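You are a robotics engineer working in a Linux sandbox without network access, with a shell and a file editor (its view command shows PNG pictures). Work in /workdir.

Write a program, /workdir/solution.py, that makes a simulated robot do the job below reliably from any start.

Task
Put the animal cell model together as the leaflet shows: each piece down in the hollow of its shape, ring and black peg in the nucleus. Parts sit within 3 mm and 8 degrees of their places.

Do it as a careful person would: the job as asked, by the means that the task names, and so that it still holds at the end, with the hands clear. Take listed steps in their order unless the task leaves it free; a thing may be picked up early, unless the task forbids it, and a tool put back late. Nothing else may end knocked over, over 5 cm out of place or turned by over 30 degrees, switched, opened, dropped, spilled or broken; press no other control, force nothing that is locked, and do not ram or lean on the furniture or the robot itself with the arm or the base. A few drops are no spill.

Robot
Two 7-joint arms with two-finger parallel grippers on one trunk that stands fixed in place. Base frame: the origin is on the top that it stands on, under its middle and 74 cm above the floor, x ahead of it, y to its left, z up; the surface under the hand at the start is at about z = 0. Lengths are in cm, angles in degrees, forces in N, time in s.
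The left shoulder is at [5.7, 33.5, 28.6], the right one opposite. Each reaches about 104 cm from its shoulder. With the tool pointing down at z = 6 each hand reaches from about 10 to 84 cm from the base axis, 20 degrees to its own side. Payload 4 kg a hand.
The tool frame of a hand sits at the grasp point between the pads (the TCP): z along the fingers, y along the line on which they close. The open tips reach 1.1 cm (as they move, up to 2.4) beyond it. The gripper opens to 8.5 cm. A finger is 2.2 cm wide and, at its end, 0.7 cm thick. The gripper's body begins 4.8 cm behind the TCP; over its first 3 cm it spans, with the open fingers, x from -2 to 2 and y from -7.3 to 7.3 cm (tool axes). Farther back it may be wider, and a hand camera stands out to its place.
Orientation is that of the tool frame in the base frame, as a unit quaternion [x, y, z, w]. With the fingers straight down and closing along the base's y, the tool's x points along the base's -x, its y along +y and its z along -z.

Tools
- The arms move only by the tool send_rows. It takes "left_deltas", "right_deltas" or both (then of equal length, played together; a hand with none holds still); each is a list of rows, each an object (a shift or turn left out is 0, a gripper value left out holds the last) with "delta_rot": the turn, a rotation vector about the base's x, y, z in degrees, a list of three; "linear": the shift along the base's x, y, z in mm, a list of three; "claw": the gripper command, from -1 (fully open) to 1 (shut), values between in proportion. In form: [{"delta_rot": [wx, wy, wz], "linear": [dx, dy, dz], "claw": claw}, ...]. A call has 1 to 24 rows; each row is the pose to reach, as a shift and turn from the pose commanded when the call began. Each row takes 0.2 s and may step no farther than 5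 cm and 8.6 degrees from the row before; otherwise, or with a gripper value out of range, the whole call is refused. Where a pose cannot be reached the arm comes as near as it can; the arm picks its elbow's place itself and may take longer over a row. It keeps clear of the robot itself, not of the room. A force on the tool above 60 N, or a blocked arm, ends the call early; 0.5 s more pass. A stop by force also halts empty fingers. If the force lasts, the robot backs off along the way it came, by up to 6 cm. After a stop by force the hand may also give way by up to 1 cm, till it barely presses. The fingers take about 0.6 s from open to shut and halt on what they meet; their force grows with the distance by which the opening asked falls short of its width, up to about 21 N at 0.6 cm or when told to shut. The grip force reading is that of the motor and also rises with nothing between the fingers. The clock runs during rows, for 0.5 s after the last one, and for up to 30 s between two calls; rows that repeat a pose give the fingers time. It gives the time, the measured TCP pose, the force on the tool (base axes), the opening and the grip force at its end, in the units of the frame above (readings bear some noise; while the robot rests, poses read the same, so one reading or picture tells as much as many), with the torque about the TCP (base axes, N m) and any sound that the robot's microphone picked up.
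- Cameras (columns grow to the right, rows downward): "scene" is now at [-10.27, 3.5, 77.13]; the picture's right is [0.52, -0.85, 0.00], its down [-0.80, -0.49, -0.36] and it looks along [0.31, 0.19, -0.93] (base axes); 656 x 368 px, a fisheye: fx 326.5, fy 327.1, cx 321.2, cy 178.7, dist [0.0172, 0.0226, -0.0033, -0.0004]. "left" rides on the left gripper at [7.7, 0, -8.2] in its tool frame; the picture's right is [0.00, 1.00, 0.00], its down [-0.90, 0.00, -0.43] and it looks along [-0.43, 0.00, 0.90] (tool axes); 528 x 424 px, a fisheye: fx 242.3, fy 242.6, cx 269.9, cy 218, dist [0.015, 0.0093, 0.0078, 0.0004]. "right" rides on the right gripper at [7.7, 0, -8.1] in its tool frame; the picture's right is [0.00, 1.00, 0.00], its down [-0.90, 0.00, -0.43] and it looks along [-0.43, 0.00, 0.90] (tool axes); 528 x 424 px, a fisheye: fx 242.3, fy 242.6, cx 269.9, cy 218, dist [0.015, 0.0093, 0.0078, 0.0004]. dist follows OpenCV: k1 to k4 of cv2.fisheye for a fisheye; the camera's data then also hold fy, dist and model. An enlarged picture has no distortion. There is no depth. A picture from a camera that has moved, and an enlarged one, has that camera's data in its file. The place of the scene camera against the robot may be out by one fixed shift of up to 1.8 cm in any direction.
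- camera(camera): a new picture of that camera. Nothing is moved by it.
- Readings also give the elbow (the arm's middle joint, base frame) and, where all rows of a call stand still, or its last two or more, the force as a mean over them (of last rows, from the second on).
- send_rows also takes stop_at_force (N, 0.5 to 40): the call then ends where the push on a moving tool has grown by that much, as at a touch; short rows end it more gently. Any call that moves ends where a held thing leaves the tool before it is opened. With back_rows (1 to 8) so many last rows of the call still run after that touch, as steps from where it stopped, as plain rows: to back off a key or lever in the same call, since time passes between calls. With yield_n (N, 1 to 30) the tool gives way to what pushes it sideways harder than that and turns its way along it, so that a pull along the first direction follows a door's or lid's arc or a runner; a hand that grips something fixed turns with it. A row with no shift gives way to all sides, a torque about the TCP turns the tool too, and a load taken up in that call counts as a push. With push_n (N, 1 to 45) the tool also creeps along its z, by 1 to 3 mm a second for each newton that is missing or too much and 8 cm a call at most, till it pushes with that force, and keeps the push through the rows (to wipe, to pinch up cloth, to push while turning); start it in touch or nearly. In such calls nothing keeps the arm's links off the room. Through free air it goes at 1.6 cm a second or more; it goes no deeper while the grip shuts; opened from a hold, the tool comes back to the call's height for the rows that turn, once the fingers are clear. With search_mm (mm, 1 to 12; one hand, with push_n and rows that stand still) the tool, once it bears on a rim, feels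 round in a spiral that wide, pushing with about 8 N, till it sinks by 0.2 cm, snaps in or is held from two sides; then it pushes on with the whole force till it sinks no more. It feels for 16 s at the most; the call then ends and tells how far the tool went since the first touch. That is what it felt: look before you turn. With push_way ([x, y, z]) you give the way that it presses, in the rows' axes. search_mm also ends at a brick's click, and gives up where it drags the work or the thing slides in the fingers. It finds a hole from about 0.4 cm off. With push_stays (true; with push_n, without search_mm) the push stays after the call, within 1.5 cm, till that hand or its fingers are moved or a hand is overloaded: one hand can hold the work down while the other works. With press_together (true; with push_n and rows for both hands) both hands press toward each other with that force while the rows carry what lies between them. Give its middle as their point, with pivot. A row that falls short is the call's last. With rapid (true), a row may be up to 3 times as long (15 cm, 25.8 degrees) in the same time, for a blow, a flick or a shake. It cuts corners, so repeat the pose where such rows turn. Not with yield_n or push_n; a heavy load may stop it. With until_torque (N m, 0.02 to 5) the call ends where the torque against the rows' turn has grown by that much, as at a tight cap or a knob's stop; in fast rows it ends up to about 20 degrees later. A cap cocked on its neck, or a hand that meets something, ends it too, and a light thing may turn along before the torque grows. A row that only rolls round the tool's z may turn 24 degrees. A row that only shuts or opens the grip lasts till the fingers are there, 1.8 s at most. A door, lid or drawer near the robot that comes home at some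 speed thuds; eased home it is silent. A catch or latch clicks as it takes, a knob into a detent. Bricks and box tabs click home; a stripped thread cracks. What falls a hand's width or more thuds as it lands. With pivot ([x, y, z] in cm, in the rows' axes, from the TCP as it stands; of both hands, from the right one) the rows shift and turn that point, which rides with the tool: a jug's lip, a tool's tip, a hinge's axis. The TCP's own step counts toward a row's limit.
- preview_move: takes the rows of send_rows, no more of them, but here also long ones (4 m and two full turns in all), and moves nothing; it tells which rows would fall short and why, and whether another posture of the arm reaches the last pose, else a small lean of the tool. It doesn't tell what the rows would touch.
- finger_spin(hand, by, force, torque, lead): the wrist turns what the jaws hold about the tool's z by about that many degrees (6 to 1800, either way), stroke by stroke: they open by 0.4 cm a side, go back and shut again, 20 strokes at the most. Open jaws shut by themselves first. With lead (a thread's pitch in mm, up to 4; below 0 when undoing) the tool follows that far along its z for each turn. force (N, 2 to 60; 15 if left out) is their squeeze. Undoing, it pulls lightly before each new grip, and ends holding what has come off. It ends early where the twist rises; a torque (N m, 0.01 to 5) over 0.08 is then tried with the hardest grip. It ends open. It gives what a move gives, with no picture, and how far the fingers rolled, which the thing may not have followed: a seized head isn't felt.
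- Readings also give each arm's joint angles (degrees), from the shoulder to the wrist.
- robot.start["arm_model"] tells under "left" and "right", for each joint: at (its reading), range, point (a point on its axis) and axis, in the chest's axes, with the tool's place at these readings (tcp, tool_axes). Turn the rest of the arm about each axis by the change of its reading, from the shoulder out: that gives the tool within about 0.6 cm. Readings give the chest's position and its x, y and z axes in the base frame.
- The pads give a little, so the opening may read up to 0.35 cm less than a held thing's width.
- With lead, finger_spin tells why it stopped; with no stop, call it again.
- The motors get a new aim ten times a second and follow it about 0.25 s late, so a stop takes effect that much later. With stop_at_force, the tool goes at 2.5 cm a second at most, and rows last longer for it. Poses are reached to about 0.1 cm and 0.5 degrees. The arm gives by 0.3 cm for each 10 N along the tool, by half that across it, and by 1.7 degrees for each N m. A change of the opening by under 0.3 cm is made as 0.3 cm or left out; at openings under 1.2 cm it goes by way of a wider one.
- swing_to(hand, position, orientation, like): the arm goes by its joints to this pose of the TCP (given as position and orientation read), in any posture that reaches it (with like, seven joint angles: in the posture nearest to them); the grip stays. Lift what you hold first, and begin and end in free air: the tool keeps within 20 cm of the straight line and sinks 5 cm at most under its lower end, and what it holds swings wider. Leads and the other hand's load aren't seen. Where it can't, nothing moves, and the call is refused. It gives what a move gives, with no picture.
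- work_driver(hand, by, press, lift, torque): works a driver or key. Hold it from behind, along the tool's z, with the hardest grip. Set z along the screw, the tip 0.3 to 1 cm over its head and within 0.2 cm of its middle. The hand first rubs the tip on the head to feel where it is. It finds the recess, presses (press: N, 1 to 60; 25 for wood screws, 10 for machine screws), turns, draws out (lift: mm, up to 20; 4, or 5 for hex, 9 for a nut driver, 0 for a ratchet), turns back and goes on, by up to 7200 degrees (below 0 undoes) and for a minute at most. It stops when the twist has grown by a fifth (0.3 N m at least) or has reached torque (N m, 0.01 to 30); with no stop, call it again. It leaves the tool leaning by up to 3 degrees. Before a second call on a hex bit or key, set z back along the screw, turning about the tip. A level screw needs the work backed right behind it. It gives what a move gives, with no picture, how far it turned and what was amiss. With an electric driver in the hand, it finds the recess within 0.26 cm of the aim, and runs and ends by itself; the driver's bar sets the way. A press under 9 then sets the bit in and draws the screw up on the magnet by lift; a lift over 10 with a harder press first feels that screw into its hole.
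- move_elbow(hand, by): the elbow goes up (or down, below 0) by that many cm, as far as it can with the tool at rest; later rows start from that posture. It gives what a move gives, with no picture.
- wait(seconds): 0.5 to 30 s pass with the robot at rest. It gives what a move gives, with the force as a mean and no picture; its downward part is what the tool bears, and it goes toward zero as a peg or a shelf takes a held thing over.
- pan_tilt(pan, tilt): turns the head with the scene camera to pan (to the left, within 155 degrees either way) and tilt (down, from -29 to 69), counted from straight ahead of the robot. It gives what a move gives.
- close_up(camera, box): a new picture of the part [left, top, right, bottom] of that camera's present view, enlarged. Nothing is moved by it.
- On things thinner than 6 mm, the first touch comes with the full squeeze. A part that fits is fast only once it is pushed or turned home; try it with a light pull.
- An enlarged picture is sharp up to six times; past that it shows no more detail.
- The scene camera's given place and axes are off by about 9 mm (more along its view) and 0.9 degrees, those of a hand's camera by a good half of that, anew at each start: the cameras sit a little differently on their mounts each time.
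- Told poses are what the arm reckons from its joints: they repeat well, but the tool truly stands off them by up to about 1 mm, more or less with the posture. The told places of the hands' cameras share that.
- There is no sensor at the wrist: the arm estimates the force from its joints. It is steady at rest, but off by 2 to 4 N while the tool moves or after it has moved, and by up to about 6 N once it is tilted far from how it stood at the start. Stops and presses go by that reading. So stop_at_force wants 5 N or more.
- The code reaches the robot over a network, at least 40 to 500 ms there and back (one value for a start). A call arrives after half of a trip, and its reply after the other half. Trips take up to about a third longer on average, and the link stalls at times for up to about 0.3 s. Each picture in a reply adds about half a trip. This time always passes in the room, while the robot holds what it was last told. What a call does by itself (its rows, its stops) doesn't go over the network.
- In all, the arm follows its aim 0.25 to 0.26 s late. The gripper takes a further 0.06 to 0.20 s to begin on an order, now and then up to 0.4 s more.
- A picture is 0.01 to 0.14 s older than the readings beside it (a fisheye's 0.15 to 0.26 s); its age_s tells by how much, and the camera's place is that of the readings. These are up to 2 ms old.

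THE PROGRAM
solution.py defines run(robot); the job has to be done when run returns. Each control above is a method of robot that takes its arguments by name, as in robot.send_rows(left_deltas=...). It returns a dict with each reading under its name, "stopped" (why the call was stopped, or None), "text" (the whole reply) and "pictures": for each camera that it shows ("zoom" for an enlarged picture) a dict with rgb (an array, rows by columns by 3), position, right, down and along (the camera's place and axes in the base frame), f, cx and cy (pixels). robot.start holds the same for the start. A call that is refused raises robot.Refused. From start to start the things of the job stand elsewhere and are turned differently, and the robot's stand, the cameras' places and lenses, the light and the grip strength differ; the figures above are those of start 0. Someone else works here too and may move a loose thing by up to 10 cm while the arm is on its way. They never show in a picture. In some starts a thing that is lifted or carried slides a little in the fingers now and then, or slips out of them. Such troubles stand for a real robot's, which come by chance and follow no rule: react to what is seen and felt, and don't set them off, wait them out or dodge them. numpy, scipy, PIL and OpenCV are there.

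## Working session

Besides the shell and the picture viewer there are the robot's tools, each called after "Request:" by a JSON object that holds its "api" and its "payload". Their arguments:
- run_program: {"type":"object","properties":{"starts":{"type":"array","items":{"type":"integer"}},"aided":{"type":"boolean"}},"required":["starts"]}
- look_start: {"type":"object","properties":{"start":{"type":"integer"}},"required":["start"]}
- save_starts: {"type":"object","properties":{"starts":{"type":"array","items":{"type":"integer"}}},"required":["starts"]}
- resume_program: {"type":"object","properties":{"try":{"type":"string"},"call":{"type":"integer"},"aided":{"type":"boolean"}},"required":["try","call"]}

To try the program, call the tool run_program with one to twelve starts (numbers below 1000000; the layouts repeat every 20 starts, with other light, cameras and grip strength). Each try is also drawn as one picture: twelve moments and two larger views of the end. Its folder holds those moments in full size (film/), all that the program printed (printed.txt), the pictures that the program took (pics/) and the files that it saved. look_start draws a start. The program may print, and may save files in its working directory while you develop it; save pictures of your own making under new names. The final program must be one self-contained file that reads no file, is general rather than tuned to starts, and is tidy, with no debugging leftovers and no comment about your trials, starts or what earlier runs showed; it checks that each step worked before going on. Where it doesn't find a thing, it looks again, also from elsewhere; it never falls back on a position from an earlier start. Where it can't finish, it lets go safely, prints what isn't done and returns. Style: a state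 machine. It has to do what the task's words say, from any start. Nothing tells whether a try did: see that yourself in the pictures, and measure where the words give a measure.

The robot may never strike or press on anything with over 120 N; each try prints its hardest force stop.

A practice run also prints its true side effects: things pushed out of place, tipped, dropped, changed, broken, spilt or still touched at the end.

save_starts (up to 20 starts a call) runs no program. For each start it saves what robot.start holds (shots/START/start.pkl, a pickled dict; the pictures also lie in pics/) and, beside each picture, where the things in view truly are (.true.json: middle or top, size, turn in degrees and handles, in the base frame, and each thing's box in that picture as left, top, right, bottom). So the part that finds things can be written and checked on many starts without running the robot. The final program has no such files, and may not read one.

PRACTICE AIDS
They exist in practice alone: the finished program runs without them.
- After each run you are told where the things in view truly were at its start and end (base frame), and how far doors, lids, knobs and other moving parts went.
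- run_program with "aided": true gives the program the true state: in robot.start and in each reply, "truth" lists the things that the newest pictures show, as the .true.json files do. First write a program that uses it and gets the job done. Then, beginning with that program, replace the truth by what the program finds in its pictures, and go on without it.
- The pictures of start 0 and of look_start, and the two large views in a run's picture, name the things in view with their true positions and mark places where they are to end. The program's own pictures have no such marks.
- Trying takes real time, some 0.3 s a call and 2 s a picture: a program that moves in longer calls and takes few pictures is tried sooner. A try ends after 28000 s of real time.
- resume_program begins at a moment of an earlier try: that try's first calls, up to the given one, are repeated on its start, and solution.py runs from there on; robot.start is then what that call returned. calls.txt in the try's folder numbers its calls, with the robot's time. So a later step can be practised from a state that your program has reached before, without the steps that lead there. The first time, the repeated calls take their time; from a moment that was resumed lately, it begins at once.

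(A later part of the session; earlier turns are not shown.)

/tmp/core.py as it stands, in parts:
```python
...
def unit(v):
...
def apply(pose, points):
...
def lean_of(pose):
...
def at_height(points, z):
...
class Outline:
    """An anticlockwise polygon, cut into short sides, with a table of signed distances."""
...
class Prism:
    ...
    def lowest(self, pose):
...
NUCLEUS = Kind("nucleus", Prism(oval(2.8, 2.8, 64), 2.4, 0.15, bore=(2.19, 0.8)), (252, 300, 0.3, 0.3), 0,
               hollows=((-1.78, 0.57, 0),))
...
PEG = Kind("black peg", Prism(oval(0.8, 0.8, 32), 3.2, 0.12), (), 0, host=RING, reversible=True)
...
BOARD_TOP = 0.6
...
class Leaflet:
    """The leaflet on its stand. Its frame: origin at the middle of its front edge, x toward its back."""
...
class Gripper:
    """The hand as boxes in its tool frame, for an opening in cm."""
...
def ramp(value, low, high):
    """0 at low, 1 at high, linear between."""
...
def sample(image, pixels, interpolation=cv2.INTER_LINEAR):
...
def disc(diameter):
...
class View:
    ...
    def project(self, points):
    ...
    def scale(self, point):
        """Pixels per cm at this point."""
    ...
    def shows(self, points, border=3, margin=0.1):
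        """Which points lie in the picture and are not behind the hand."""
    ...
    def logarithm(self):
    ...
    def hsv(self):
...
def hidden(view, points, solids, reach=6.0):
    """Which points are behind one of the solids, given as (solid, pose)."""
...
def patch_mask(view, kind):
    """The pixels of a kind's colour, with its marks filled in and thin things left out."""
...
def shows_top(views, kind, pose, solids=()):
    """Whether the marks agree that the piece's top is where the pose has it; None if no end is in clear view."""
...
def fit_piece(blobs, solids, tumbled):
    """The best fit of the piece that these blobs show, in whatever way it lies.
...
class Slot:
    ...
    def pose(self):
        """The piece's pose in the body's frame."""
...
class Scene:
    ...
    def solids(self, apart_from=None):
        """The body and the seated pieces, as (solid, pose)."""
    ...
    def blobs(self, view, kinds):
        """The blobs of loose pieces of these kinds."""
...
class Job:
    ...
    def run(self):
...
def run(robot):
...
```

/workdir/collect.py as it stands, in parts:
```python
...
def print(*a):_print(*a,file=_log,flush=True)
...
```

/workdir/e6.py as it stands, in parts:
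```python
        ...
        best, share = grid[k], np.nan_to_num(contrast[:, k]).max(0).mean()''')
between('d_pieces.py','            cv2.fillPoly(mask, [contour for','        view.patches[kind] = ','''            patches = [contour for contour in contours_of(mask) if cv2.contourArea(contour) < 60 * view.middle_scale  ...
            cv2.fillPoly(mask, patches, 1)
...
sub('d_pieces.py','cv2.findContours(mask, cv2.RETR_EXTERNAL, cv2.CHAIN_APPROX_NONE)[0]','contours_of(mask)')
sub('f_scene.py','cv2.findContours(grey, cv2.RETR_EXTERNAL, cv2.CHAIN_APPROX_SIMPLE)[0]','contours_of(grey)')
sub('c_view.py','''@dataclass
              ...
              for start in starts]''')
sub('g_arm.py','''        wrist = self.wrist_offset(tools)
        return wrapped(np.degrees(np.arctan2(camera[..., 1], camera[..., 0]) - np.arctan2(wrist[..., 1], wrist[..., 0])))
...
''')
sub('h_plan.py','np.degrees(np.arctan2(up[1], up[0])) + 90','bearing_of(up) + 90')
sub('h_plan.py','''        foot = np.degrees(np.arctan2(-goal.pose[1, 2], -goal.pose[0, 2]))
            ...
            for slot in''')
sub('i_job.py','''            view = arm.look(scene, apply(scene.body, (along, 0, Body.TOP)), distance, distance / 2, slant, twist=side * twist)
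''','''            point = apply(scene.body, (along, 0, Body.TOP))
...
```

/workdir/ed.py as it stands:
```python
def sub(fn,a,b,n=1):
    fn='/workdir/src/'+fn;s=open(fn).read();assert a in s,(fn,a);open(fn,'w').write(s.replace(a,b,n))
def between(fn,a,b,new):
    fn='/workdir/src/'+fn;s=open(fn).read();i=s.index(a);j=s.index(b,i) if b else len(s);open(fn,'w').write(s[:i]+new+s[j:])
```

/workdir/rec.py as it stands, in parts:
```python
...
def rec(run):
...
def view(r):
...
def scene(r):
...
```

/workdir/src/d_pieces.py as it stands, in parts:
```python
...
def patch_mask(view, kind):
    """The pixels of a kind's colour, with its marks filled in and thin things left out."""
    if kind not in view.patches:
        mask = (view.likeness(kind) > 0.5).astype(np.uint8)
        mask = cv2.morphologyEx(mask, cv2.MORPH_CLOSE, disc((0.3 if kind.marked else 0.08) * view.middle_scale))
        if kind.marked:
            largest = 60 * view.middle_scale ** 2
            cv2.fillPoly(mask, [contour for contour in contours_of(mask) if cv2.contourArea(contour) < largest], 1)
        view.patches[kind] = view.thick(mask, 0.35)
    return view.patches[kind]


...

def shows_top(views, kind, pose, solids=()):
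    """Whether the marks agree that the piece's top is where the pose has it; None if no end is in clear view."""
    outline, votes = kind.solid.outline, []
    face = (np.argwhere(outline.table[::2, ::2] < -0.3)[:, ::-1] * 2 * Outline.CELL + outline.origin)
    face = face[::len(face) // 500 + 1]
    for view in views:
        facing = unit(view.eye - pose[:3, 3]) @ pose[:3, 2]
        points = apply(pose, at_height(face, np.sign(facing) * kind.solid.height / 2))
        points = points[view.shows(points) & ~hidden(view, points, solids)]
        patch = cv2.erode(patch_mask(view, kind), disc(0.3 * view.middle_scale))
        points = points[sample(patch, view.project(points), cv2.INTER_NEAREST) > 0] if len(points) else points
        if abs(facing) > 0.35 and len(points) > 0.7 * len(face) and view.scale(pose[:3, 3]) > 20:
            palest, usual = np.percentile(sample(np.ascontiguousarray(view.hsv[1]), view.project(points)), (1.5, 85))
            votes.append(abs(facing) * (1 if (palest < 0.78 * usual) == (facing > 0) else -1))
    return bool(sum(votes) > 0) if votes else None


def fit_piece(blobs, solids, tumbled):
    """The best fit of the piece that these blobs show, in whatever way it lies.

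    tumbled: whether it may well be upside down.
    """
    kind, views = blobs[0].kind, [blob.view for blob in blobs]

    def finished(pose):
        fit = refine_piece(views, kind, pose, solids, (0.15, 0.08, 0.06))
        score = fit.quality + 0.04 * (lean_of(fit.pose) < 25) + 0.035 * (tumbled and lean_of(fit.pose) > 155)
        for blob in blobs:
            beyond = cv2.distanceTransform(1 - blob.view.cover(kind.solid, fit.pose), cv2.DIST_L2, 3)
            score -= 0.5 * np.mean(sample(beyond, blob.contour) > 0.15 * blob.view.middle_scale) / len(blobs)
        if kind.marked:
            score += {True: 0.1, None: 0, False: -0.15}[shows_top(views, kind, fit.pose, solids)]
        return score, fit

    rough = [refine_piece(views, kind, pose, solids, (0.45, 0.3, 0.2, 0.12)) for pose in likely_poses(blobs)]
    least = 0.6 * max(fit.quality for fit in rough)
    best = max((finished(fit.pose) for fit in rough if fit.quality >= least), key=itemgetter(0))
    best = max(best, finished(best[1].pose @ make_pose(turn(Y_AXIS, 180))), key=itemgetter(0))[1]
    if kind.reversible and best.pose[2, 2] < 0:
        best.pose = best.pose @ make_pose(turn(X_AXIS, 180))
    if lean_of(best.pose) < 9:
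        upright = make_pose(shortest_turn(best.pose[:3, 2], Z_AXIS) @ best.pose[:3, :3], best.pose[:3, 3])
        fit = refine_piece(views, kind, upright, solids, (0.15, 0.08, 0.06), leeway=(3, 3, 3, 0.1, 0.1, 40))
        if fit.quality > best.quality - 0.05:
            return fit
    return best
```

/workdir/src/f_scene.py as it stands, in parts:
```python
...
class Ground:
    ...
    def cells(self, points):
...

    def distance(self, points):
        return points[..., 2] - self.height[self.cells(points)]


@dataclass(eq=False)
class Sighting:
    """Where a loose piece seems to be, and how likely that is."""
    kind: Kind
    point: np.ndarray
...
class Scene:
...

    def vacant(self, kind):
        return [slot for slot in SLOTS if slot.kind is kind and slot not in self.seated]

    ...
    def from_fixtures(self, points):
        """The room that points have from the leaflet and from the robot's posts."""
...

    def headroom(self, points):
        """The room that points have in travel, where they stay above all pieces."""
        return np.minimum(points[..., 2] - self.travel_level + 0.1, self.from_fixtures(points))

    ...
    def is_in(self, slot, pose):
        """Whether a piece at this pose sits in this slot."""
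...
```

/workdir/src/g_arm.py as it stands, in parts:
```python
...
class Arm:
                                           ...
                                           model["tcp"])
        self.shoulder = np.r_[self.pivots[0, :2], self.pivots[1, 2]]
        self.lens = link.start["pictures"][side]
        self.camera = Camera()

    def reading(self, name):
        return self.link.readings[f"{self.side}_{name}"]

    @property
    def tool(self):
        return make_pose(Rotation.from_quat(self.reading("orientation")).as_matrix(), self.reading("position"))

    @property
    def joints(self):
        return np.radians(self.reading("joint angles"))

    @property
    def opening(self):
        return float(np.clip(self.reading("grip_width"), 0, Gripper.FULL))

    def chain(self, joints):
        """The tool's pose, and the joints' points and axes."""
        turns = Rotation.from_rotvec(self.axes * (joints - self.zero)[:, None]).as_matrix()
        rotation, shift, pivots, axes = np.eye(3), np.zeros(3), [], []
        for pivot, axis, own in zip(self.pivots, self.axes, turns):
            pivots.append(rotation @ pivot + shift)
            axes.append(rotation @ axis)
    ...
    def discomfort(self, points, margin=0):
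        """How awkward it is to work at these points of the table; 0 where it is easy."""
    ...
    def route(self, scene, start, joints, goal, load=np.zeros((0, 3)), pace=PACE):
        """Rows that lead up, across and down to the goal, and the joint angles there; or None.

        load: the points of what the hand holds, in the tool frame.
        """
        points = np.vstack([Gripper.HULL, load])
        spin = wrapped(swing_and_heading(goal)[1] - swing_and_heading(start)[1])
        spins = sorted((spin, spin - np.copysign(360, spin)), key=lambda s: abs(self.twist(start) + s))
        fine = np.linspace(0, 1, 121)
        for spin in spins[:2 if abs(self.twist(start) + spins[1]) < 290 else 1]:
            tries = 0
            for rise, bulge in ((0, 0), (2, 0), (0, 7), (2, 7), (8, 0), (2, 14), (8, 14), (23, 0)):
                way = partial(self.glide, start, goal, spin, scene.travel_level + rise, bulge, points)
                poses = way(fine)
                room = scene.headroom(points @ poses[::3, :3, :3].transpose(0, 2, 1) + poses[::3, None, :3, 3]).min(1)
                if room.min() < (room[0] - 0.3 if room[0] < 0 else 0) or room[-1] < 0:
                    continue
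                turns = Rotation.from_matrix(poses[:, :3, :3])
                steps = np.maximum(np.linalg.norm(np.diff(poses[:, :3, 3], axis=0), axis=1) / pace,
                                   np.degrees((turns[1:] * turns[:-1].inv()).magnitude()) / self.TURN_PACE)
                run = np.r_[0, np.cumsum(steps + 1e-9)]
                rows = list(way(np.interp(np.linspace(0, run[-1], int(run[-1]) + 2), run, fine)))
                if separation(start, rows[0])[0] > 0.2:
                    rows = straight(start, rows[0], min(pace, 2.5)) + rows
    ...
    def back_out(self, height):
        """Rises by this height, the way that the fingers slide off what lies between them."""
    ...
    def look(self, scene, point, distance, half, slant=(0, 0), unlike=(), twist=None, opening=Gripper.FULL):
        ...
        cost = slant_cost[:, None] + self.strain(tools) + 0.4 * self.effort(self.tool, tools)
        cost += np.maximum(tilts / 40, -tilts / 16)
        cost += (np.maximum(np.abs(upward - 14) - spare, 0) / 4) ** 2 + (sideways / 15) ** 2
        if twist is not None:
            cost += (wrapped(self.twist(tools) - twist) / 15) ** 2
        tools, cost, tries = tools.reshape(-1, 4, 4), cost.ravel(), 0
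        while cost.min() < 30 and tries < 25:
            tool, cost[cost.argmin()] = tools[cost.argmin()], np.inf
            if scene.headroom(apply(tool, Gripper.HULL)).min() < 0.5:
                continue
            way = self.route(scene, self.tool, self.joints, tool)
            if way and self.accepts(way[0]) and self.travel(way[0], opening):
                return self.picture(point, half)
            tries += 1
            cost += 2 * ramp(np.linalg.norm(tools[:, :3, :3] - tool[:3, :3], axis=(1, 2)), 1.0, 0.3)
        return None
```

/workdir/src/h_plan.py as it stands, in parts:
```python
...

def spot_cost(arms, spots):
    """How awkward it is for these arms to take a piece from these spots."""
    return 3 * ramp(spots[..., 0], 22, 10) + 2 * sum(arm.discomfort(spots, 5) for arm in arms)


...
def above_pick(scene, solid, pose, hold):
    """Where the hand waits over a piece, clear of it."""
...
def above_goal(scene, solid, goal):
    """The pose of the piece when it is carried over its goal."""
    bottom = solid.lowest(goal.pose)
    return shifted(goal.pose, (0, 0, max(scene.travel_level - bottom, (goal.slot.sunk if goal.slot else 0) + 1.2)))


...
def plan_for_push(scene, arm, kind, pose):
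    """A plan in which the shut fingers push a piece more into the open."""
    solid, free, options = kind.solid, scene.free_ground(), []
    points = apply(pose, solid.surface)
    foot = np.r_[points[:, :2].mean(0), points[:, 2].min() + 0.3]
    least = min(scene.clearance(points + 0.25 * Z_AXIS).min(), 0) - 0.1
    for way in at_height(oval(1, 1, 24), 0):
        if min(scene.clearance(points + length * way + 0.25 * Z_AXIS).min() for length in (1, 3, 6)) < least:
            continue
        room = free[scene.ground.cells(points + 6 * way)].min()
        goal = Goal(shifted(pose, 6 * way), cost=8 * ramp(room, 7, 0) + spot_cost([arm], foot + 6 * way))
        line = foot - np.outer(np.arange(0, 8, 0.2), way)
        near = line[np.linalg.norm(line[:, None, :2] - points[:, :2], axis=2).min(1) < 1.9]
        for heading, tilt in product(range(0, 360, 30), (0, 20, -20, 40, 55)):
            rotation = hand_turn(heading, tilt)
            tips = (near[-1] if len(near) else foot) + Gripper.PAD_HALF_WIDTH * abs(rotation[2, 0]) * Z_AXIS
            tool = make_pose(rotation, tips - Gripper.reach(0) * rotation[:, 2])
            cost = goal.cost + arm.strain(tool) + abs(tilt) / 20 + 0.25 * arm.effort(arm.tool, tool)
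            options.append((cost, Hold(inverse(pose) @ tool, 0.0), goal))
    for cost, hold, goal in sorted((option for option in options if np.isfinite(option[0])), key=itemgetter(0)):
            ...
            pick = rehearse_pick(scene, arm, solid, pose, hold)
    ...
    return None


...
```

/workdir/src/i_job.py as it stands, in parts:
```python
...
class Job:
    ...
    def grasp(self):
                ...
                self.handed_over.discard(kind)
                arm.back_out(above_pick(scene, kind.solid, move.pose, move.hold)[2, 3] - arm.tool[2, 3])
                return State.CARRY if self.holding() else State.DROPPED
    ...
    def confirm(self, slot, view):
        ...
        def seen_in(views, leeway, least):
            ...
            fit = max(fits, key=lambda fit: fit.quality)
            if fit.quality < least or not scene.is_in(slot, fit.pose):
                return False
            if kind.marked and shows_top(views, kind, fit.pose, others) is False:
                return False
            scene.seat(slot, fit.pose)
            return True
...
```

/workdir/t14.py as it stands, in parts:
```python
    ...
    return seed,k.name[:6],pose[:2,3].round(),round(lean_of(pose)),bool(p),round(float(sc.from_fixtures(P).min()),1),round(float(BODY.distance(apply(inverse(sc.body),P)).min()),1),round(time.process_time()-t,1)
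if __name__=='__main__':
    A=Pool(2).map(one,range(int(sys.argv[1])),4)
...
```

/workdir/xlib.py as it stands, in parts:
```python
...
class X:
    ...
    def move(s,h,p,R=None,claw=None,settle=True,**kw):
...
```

View /workdir/v/a.png

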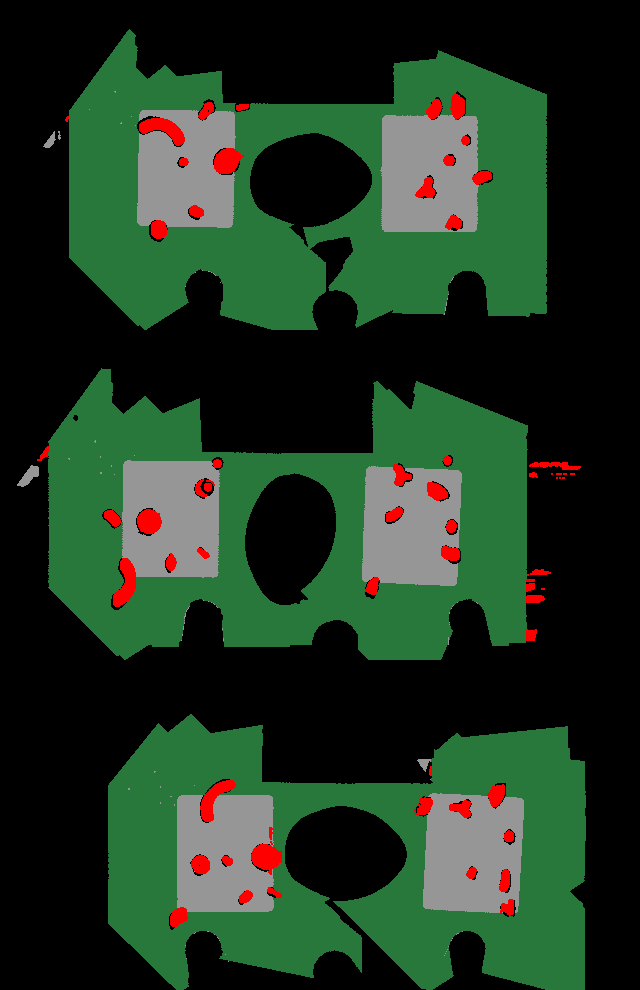

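View /workdir/v/b.png

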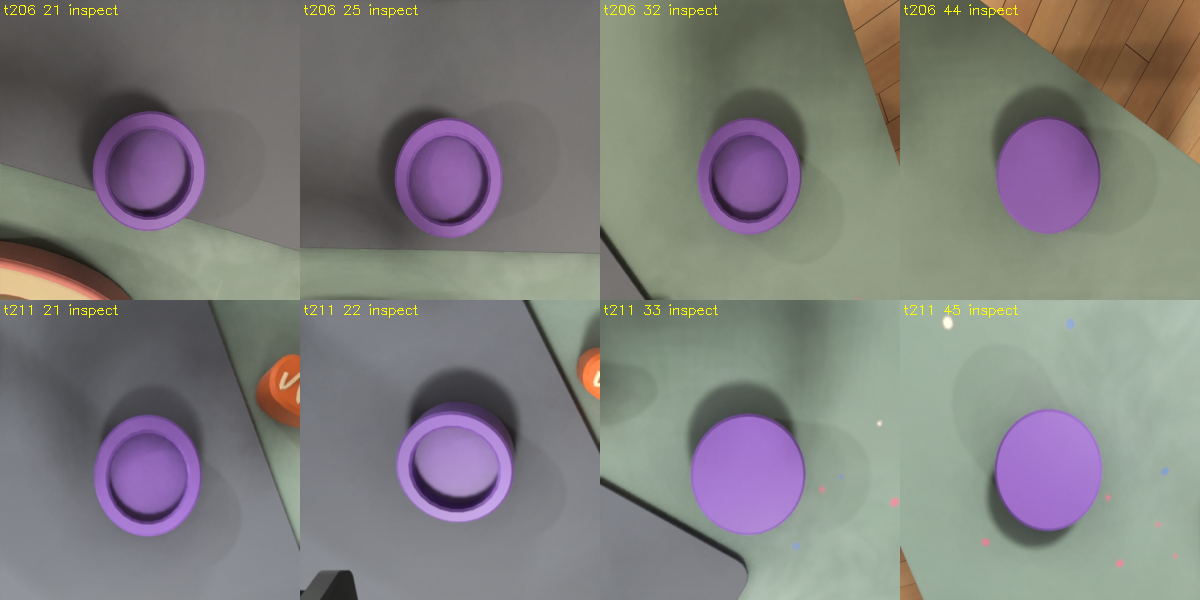

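```bash
cd /workdir && cat > t17.py <<'EOF'
from rec import *
from multiprocessing import Pool
def ev(view,kind,pose,solids):
    outline=kind.solid.outline
    face = (np.argwhere(outline.table[::2, ::2] < -0.3)[:, ::-1] * 2 * Outline.CELL + outline.origin)
    face = face[::len(face) // 500 + 1]
    facing = unit(view.eye - pose[:3, 3]) @ pose[:3, 2]
    points = apply(pose, at_height(face, np.sign(facing) * kind.solid.height / 2))
    points = points[view.shows(points) & ~hidden(view, points, solids)]
    patch = cv2.erode(patch_mask(view, kind), disc(0.3 * view.middle_scale))
    points = points[sample(patch, view.project(points), cv2.INTER_NEAREST) > 0] if len(points) else points
    if abs(facing) > 0.35 and len(points) > 0.7 * len(face):
        e=np.hypot(*np.gradient(view.logarithm.mean(2)))
        return round(float(np.percentile(sample(e,view.project(points)),92)*view.scale(pose[:3,3])),2)
    return None if abs(facing)<.35 else f'n{len(points)/len(face):.2f}'
def one(run):
    R=rec(run);out=[];groups={}
    for n,r in enumerate(R):
        if r['state']=='inspect' and r['kind']=='nucleus':
            if n-1 in groups and len(groups[n-1])<4:groups[n]=groups.pop(n-1)+[n]
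            else:groups[n]=[n]
    for ns in groups.values():
        k=NUCLEUS;sc=scene(R[ns[0]]);ts=[t for n in ns for t in R[n]['truth'] if 'nucleus' in t['name']]
        vs=[v for v in(view(R[n]) for n in ns) if v.middle_scale>20]
        bl=[max(sc.blobs(v,[k]),key=lambda b:b.weight,default=None) for v in vs];bl=[b for b in bl if b]
        if len(bl)<2:continue
        f=fit_piece(bl,sc.solids(),True)
        out.append((run[-3:],ns[0],ts and ts[0].get('tilt'),round(lean_of(f.pose)),[ev(b.view,k,f.pose,sc.solids()) for b in bl],shows_top([b.view for b in bl],k,f.pose)))
    return out
if __name__=='__main__':
    runs=[d.split('/')[1] for d in sorted(glob.glob('runs/01[23]_*/rec.pkl'))]
    for a in sum(Pool(2).map(one,runs),[]):print(*a)
EOF
time python3 t17.py
```

```text
117 22 0 56 ['n0.09', None, 3.16, 'n0.61'] True
rt3 21 0 98 [None, 'n0.00', None, None] None
200 21 0 176 [2.56, 2.5] True
201 22 0 180 [2.92, 2.59] True
203 22 0 180 [2.7, 2.77] True
205 22 0 180 [2.31, 2.58] True
206 21 0 179 [2.7, 2.64] False
206 25 0 180 [2.32, 3.21, 2.95, 3.27] True
206 32 0 180 [2.59, 2.73, 2.95, 2.8] True
206 38 90 90 [None, 0.23, 0.2, 2.78] False
206 44 [] 180 [0.12, 0.09, 0.19, 0.09] True
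206 50 90 90 [None, 2.16, 0.31, 2.36] True
208 21 0 179 [3.02, 2.77] True
209 21 0 177 [2.96, 2.53] True
211 21 0 180 [2.29, 'n0.28', 3.04, 2.67] True
211 27 90 90 [None, 1.88, 2.29, 0.26] False
211 33 180 180 [0.09, 0.08, 0.07, 0.18] True
211 39 90 90 [None, 1.82, 0.24, 1.88] True
211 45 [] 179 [0.07, 0.07, 0.08, 0.06] True
211 51 90 90 [None, None, 0.23, 1.99] True
211 57 90 90 [None, None, 0.27, 2.1] True
211 63 0 180 [2.71, 3.01, 2.3, 'n0.59'] True
211 69 90 90 [None, 3.44, 0.23, 2.35] False
211 75 180 179 [0.07, 0.24, 0.06, 0.08] True
211 81 90 90 [None, 2.91, 2.35] True
211 88 180 180 [0.08, 0.08, 0.13, 'n0.03'] True
211 208 90 90 [None, 'n0.38', 0.26, 1.85] True
211 214 0 180 [2.22, 2.57, 3.18, 2.32] True
211 220 90 90 [None, None, 2.34, 0.19] True
211 226 0 180 [2.71, 3.77, 3.61, 2.43] True
211 232 90 90 [None, 0.28, 0.2, 2.21] True
211 238 0 180 [2.85, 4.17, 4.14, 3.29] True
211 244 90 90 [None, None, 0.25, 2.47] False
211 283 180 177 [0.07, 'n0.01', 0.2, 0.08] True
211 290 90 90 [None, 2.13, 1.87, 0.27] True
211 296 0 180 [2.84, 2.79, 3.33, 2.87] True
211 302 90 90 [None, 0.21, 0.23, 2.67] False
211 308 [] 180 [0.18, 0.08, 0.07, 0.08] True
211 314 90 90 [None, 2.7, 1.79, 0.19] False
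211 320 180 180 [0.09, 0.09, 0.08, 0.18] True
213 21 0 180 [2.42, 2.52] True
216 21 0 179 [2.72, 2.24] False
217 22 0 180 [2.69, 2.24] False
218 21 0 179 [2.36, 3.29] True
real	0m23.714s
user	0m30.270s
sys	0m0.726s
```

```bash
cd /workdir && cat > e7.py <<'EOF'
from ed import *
between('d_pieces.py','def shows_top(','def fit_piece(','''def looks_like_top(view, kind, points):
    """Whether these points of a piece's end show its pale marks, or else the lip of its bore."""
    pixels = view.project(points)
    if kind.marked:
        palest, usual = np.percentile(sample(np.ascontiguousarray(view.hsv[1]), pixels), (1.5, 85))
        return palest < 0.78 * usual
    slope = np.hypot(*np.gradient(view.logarithm.mean(2)))
    return np.percentile(sample(slope, pixels), 92) * view.scale(points.mean(0)) > 0.9


def shows_top(views, kind, pose, solids):
    """Whether the views agree that the piece's top is where the pose has it; None if they cannot tell."""
    if kind.reversible or not (kind.marked or kind.solid.bore):
        return None
    outline, votes = kind.solid.outline, []
    face = np.argwhere(outline.table[::2, ::2] < -0.3)[:, ::-1] * 2 * Outline.CELL + outline.origin
    face = face[::len(face) // 500 + 1]
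    for view in views:
        facing = unit(view.eye - pose[:3, 3]) @ pose[:3, 2]
        points = apply(pose, at_height(face, np.sign(facing) * kind.solid.height / 2))
        patch = cv2.erode(patch_mask(view, kind), disc(0.3 * view.middle_scale))
        on_patch = sample(patch, view.project(points), cv2.INTER_NEAREST) > 0
        points = points[on_patch & view.shows(points) & ~hidden(view, points, solids)]
        if abs(facing) > 0.35 and len(points) > 0.7 * len(face) and view.scale(pose[:3, 3]) > 20:
            votes.append(facing if looks_like_top(view, kind, points) else -facing)
    return bool(sum(votes) > 0) if votes else None


''')
sub('d_pieces.py','''        if kind.marked:
            score += {True: 0.1, None: 0, False: -0.15}[shows_top(views, kind, fit.pose, solids)]
        return score, fit''','''        return score + {True: 0.1, None: 0, False: -0.15}[shows_top(views, kind, fit.pose, solids)], fit''')
sub('i_job.py','''            if fit.quality < least or not scene.is_in(slot, fit.pose):
                return False
            if kind.marked and shows_top(views, kind, fit.pose, others) is False:
                return False
''','''            if fit.quality < least or not scene.is_in(slot, fit.pose):
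                return False
            if shows_top(views, kind, fit.pose, others) is False:
                return False
''')
# carry level
between('f_scene.py','    @property\n    def travel_level','    def vacant(','''    @property
    def travel_level(self):
        return self.ABOVE_PIECES if self.leaflet is not None else Leaflet.HEIGHT + 1

    @property
    def carry_level(self):
        """A held piece goes no higher than it has to, so as not to fall far if it slips."""
        tops = [pose[2, 3] + slot.kind.solid.height / 2 for slot, pose in self.seated.items()]
        return min(max(tops + [BOARD_TOP + PEG.solid.height]) + 1.2, self.ABOVE_PIECES)

''')
sub('f_scene.py','''    def headroom(self, points):
        """The room that points have in travel, where they stay above all pieces."""
        return np.minimum(points[..., 2] - self.travel_level + 0.1, self.from_fixtures(points))''','''    def headroom(self, points, level):
        """The room that points have in travel, where they stay above a level."""
        return np.minimum(points[..., 2] - level + 0.1, self.from_fixtures(points))''')
sub('g_arm.py','''        points = np.vstack([Gripper.HULL, load])
''','''        points, level = np.vstack([Gripper.HULL, load]), scene.carry_level if len(load) else scene.travel_level
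''')
sub('g_arm.py','scene.travel_level + rise','level + rise')
sub('g_arm.py','''                room = scene.headroom(points @ poses[::3, :3, :3].transpose(0, 2, 1) + poses[::3, None, :3, 3]).min(1)
''','''                swept = points @ poses[::3, :3, :3].transpose(0, 2, 1) + poses[::3, None, :3, 3]
                room = scene.headroom(swept, level).min(1)
''')
sub('g_arm.py','scene.headroom(apply(tool, Gripper.HULL))','scene.headroom(apply(tool, Gripper.HULL), scene.travel_level)')
sub('h_plan.py','max(scene.travel_level - bottom,','max(scene.carry_level - bottom,')
sub('i_job.py','arm.back_out(above_pick(scene, kind.solid, move.pose, move.hold)[2, 3] - arm.tool[2, 3])','arm.back_out(max(scene.carry_level - kind.solid.lowest(self.held), 2.0))')
# table edge
sub('f_scene.py','''    def distance(self, points):
        return points[..., 2] - self.height[self.cells(points)]
''','''    def distance(self, points):
        return points[..., 2] - self.height[self.cells(points)]

    def from_edge(self, points):
        """How far points lie inside the part of the table that has been seen."""
        low, high = np.percentile(self.places[self.surface == self.TABLE], (0.2, 99.8), axis=0)
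        return np.minimum(points[..., :2] - low, high - points[..., :2]).min(-1)
''')
sub('h_plan.py','''def spot_cost(arms, spots):
    """How awkward it is for these arms to take a piece from these spots."""
    return 3 * ramp(spots[..., 0], 22, 10) + 2 * sum(arm.discomfort(spots, 5) for arm in arms)
''','''def spot_cost(scene, arms, spots):
    """How awkward these spots are for these arms, and how easily a piece could roll off the table from them."""
    return 7 * ramp(scene.ground.from_edge(spots), 26, 8) + 2 * sum(arm.discomfort(spots, 5) for arm in arms)
''')
sub('h_plan.py','spot_cost(arms, spots)\n','spot_cost(scene, arms, spots)\n')
sub('h_plan.py','spot_cost([arm], foot','spot_cost(scene, [arm], foot')
EOF
python3 e7.py; sed -i 's/,shows_top(\[b.view for b in bl\],k,f.pose))/)/' t17.py; python3 t17.py | awk '{printf "%s/%s ", $3, $4}'; echo; python3 lg.py 013_start209 '.' 40 660 904 | cut -c1-130 | grep -v "refit.*q0\.[789]" | head -70
```

```text
0/56 0/98 0/4 0/0 0/0 0/0 0/0 0/0 0/0 90/90 []/180 90/90 0/0 0/3 0/0 90/90 180/180 90/90 []/179 90/90 90/90 0/0 90/90 180/179 90/90 180/180 90/90 0/0 90/90 0/0 90/90 0/0 90/90 180/177 90/90 0/0 90/90 []/180 90/90 180/180 0/0 0/0 0/0 0/0 
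    body [132] [0.25, -0.02, -0.0] -0.6 s0.42 n237
    refit [133] nucleu q0.55 n129 [0.01, -0.03, 0.0] [-0.0, 0.0, 0.0]
    refit [133] nucleu q0.55 n129 [0.0, -0.03, 0.0] [-0.0, 0.0, 0.0]
    refit [134, 135] nucleu q0.63 n272 [0.03, -0.02, 0.25] [-1.4, 3.1, -0.0]
    refit [134, 135] nucleu q0.63 n272 [0.03, -0.02, 0.25] [-1.4, 3.1, -0.0]
    refit [133] chroma q0.50 n108 [-0.07, -0.04, 0.0] [0.0, -0.0, -0.0]
    refit [133] chroma q0.50 n108 [-0.1, -0.04, -0.0] [0.0, 0.0, -0.0]
    refit [133] black  q0.42 n35 [-0.05, 0.07, -0.0] [-0.0, -0.0, 0.0]
    refit [133] black  q0.42 n35 [-0.05, 0.07, -0.0] [-0.0, -0.0, 0.0]
    refit [140, 141] black  q0.40 n84 [-0.04, -0.01, 0.07] [-0.1, -1.7, 0.0]
    refit [140, 141] black  q0.37 n84 [-0.02, 0.11, 0.08] [4.2, -1.9, 0.1]
    refit [133] rough  q0.62 n181 [-0.04, 0.03, -0.0] [-0.0, -0.0, 0.2]
    refit [133] rough  q0.62 n181 [-0.04, 0.03, -0.0] [-0.0, -0.0, 0.2]
    refit [133] centro q0.48 n48 [0.03, -0.01, -0.0] [-0.0, 0.0, 1.3]
    refit [133] centro q0.48 n48 [0.03, -0.01, -0.0] [-0.0, 0.0, 1.3]
    refit [142, 143] centro q0.68 n117 [0.1, 0.05, 0.02] [0.9, -3.7, 0.1]
    refit [142, 143] centro q0.68 n118 [0.1, 0.05, 0.02] [1.0, -3.7, 0.0]
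    refit [133] mitoch q0.46 n52 [-0.1, -0.17, 0.0] [0.0, 0.0, 0.3]
    refit [133] mitoch q0.46 n55 [-0.1, -0.17, 0.0] [0.0, 0.0, 0.7]
    refit [144, 145] mitoch q0.55 n142 [0.1, -0.03, -0.01] [0.7, -2.6, 0.8]
    refit [144, 145] mitoch q0.61 n138 [0.1, -0.04, 0.0] [-0.1, -2.9, 0.9]
    refit [133] vacuol q0.66 n66 [-0.05, 0.09, -0.0] [0.0, -0.0, 2.8]
    refit [133] vacuol q0.66 n66 [-0.05, 0.09, -0.0] [0.0, -0.0, 2.8]
    refit [146] smooth q0.62 n100 [0.0, 0.02, 0.0] [-0.0, 0.0, -0.2]
    refit [146] smooth q0.62 n100 [0.0, 0.02, 0.0] [-0.0, 0.0, -0.2]
    refit [146] golgi  q0.59 n75 [0.06, -0.03, 0.0] [0.0, -0.0, -0.1]
    refit [146] golgi  q0.60 n75 [0.06, -0.03, 0.0] [0.0, -0.0, -0.3]
    refit [146] mitoch q0.54 n48 [0.06, -0.01, 0.0] [0.0, -0.0, -0.2]
    refit [146] mitoch q0.55 n49 [0.06, -0.01, 0.0] [0.0, -0.0, -0.2]
    refit [147, 148] mitoch q0.63 n119 [0.1, -0.02, 0.0] [-0.6, 1.0, -0.2]
    refit [147, 148] mitoch q0.62 n134 [0.11, -0.05, -0.01] [-2.2, 0.3, -0.2]
    refit [146] mitoch q0.44 n64 [-0.01, 0.1, 0.0] [0.0, -0.0, -1.7]
    refit [146] mitoch q0.47 n72 [-0.01, 0.08, 0.0] [0.0, -0.0, -1.0]
    refit [149, 150] mitoch q0.51 n129 [0.05, 0.07, 0.1] [2.5, -3.4, 1.0]
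    refit [149, 150] mitoch q0.50 n126 [0.05, 0.07, 0.08] [2.3, -3.4, 0.9]
    refit [146] peroxi q0.57 n49 [-0.04, 0.1, -0.0] [-0.0, -0.0, -0.9]
    refit [146] peroxi q0.57 n49 [-0.04, 0.1, -0.0] [-0.0, -0.0, -1.0]
682 r peroxi review->CHOOSE cpu2.8
682 r black  choose->INSPECT [28.0, -2.0, 6.0]
    fit [151, 152] q0.51 [27.17, -1.64, 5.54] lean 55
    fit [151, 152, 153, 154] q0.48 [27.63, -2.19, 5.56] lean 0
700 r black  inspect->CHOOSE cpu1.0
700 r black  choose->REVIEW
    body [155] [0.28, -0.02, -0.0] -0.6 s0.45 n252
    refit [156] nucleu q0.57 n143 [-0.01, -0.03, 0.0] [0.0, -0.0, -0.0]
    refit [156] nucleu q0.56 n143 [-0.01, -0.03, 0.0] [0.0, -0.0, -0.0]
    refit [156] chroma q0.50 n108 [-0.07, -0.05, 0.0] [0.0, 0.0, 0.0]
    refit [156] chroma q0.50 n108 [-0.07, -0.05, 0.0] [0.0, 0.0, 0.0]
    refit [157, 158] chroma q0.58 n216 [0.0, -0.04, 0.45] [-2.6, -0.4, -0.0]
    refit [157, 158] chroma q0.58 n216 [0.0, -0.04, 0.45] [-2.5, -0.4, -0.0]
    refit [156] rough  q0.55 n166 [-0.06, 0.0, -0.0] [-0.0, -0.0, -0.0]
    refit [156] rough  q0.55 n166 [-0.06, 0.0, 0.0] [-0.0, -0.0, -0.0]
    refit [160, 161] rough  q0.61 n329 [0.01, -0.06, 0.19] [-3.8, -2.9, -0.1]
    refit [160, 161] rough  q0.61 n327 [0.02, -0.07, 0.22] [-4.3, -3.3, -0.0]
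    refit [156] centro q0.49 n53 [0.04, -0.02, 0.0] [-0.0, -0.0, 2.0]
    refit [156] centro q0.48 n50 [0.04, -0.02, -0.0] [-0.0, -0.0, 2.1]
    refit [162, 163] centro q0.64 n107 [0.1, 0.04, -0.0] [1.4, -1.8, -0.4]
    refit [162, 163] centro q0.66 n101 [0.11, 0.04, 0.0] [1.5, -1.8, -0.5]
    refit [156] mitoch q0.49 n51 [-0.17, 0.01, 0.0] [-0.0, 0.0, -0.9]
    refit [156] mitoch q0.49 n52 [-0.17, 0.02, 0.0] [-0.0, 0.0, -1.1]
    refit [164, 165] mitoch q0.57 n104 [0.12, -0.05, -0.03] [3.7, -7.4, -0.2]
    refit [164, 165] mitoch q0.55 n99 [0.13, -0.02, 0.04] [4.1, -6.7, -1.0]
    refit [156] black  q0.41 n33 [-0.06, 0.06, -0.0] [0.0, 0.0, 0.0]
    refit [156] black  q0.40 n33 [-0.06, 0.06, -0.0] [0.0, 0.0, 0.0]
    refit [166, 167] black  q0.58 n80 [0.04, 0.03, 0.01] [-0.4, -3.5, -0.0]
    refit [166, 167] black  q0.59 n78 [0.04, 0.0, 0.03] [-1.5, -3.5, -0.0]
    refit [168] smooth q0.63 n100 [-0.0, 0.03, 0.0] [-0.0, 0.0, -0.3]
    refit [168] smooth q0.63 n100 [-0.0, 0.03, 0.0] [-0.0, 0.0, -0.3]
    refit [168] golgi  q0.56 n75 [0.06, -0.03, 0.0] [0.0, -0.0, 0.0]
    refit [168] golgi  q0.55 n75 [0.06, -0.03, 0.0] [0.0, -0.0, -0.0]
```

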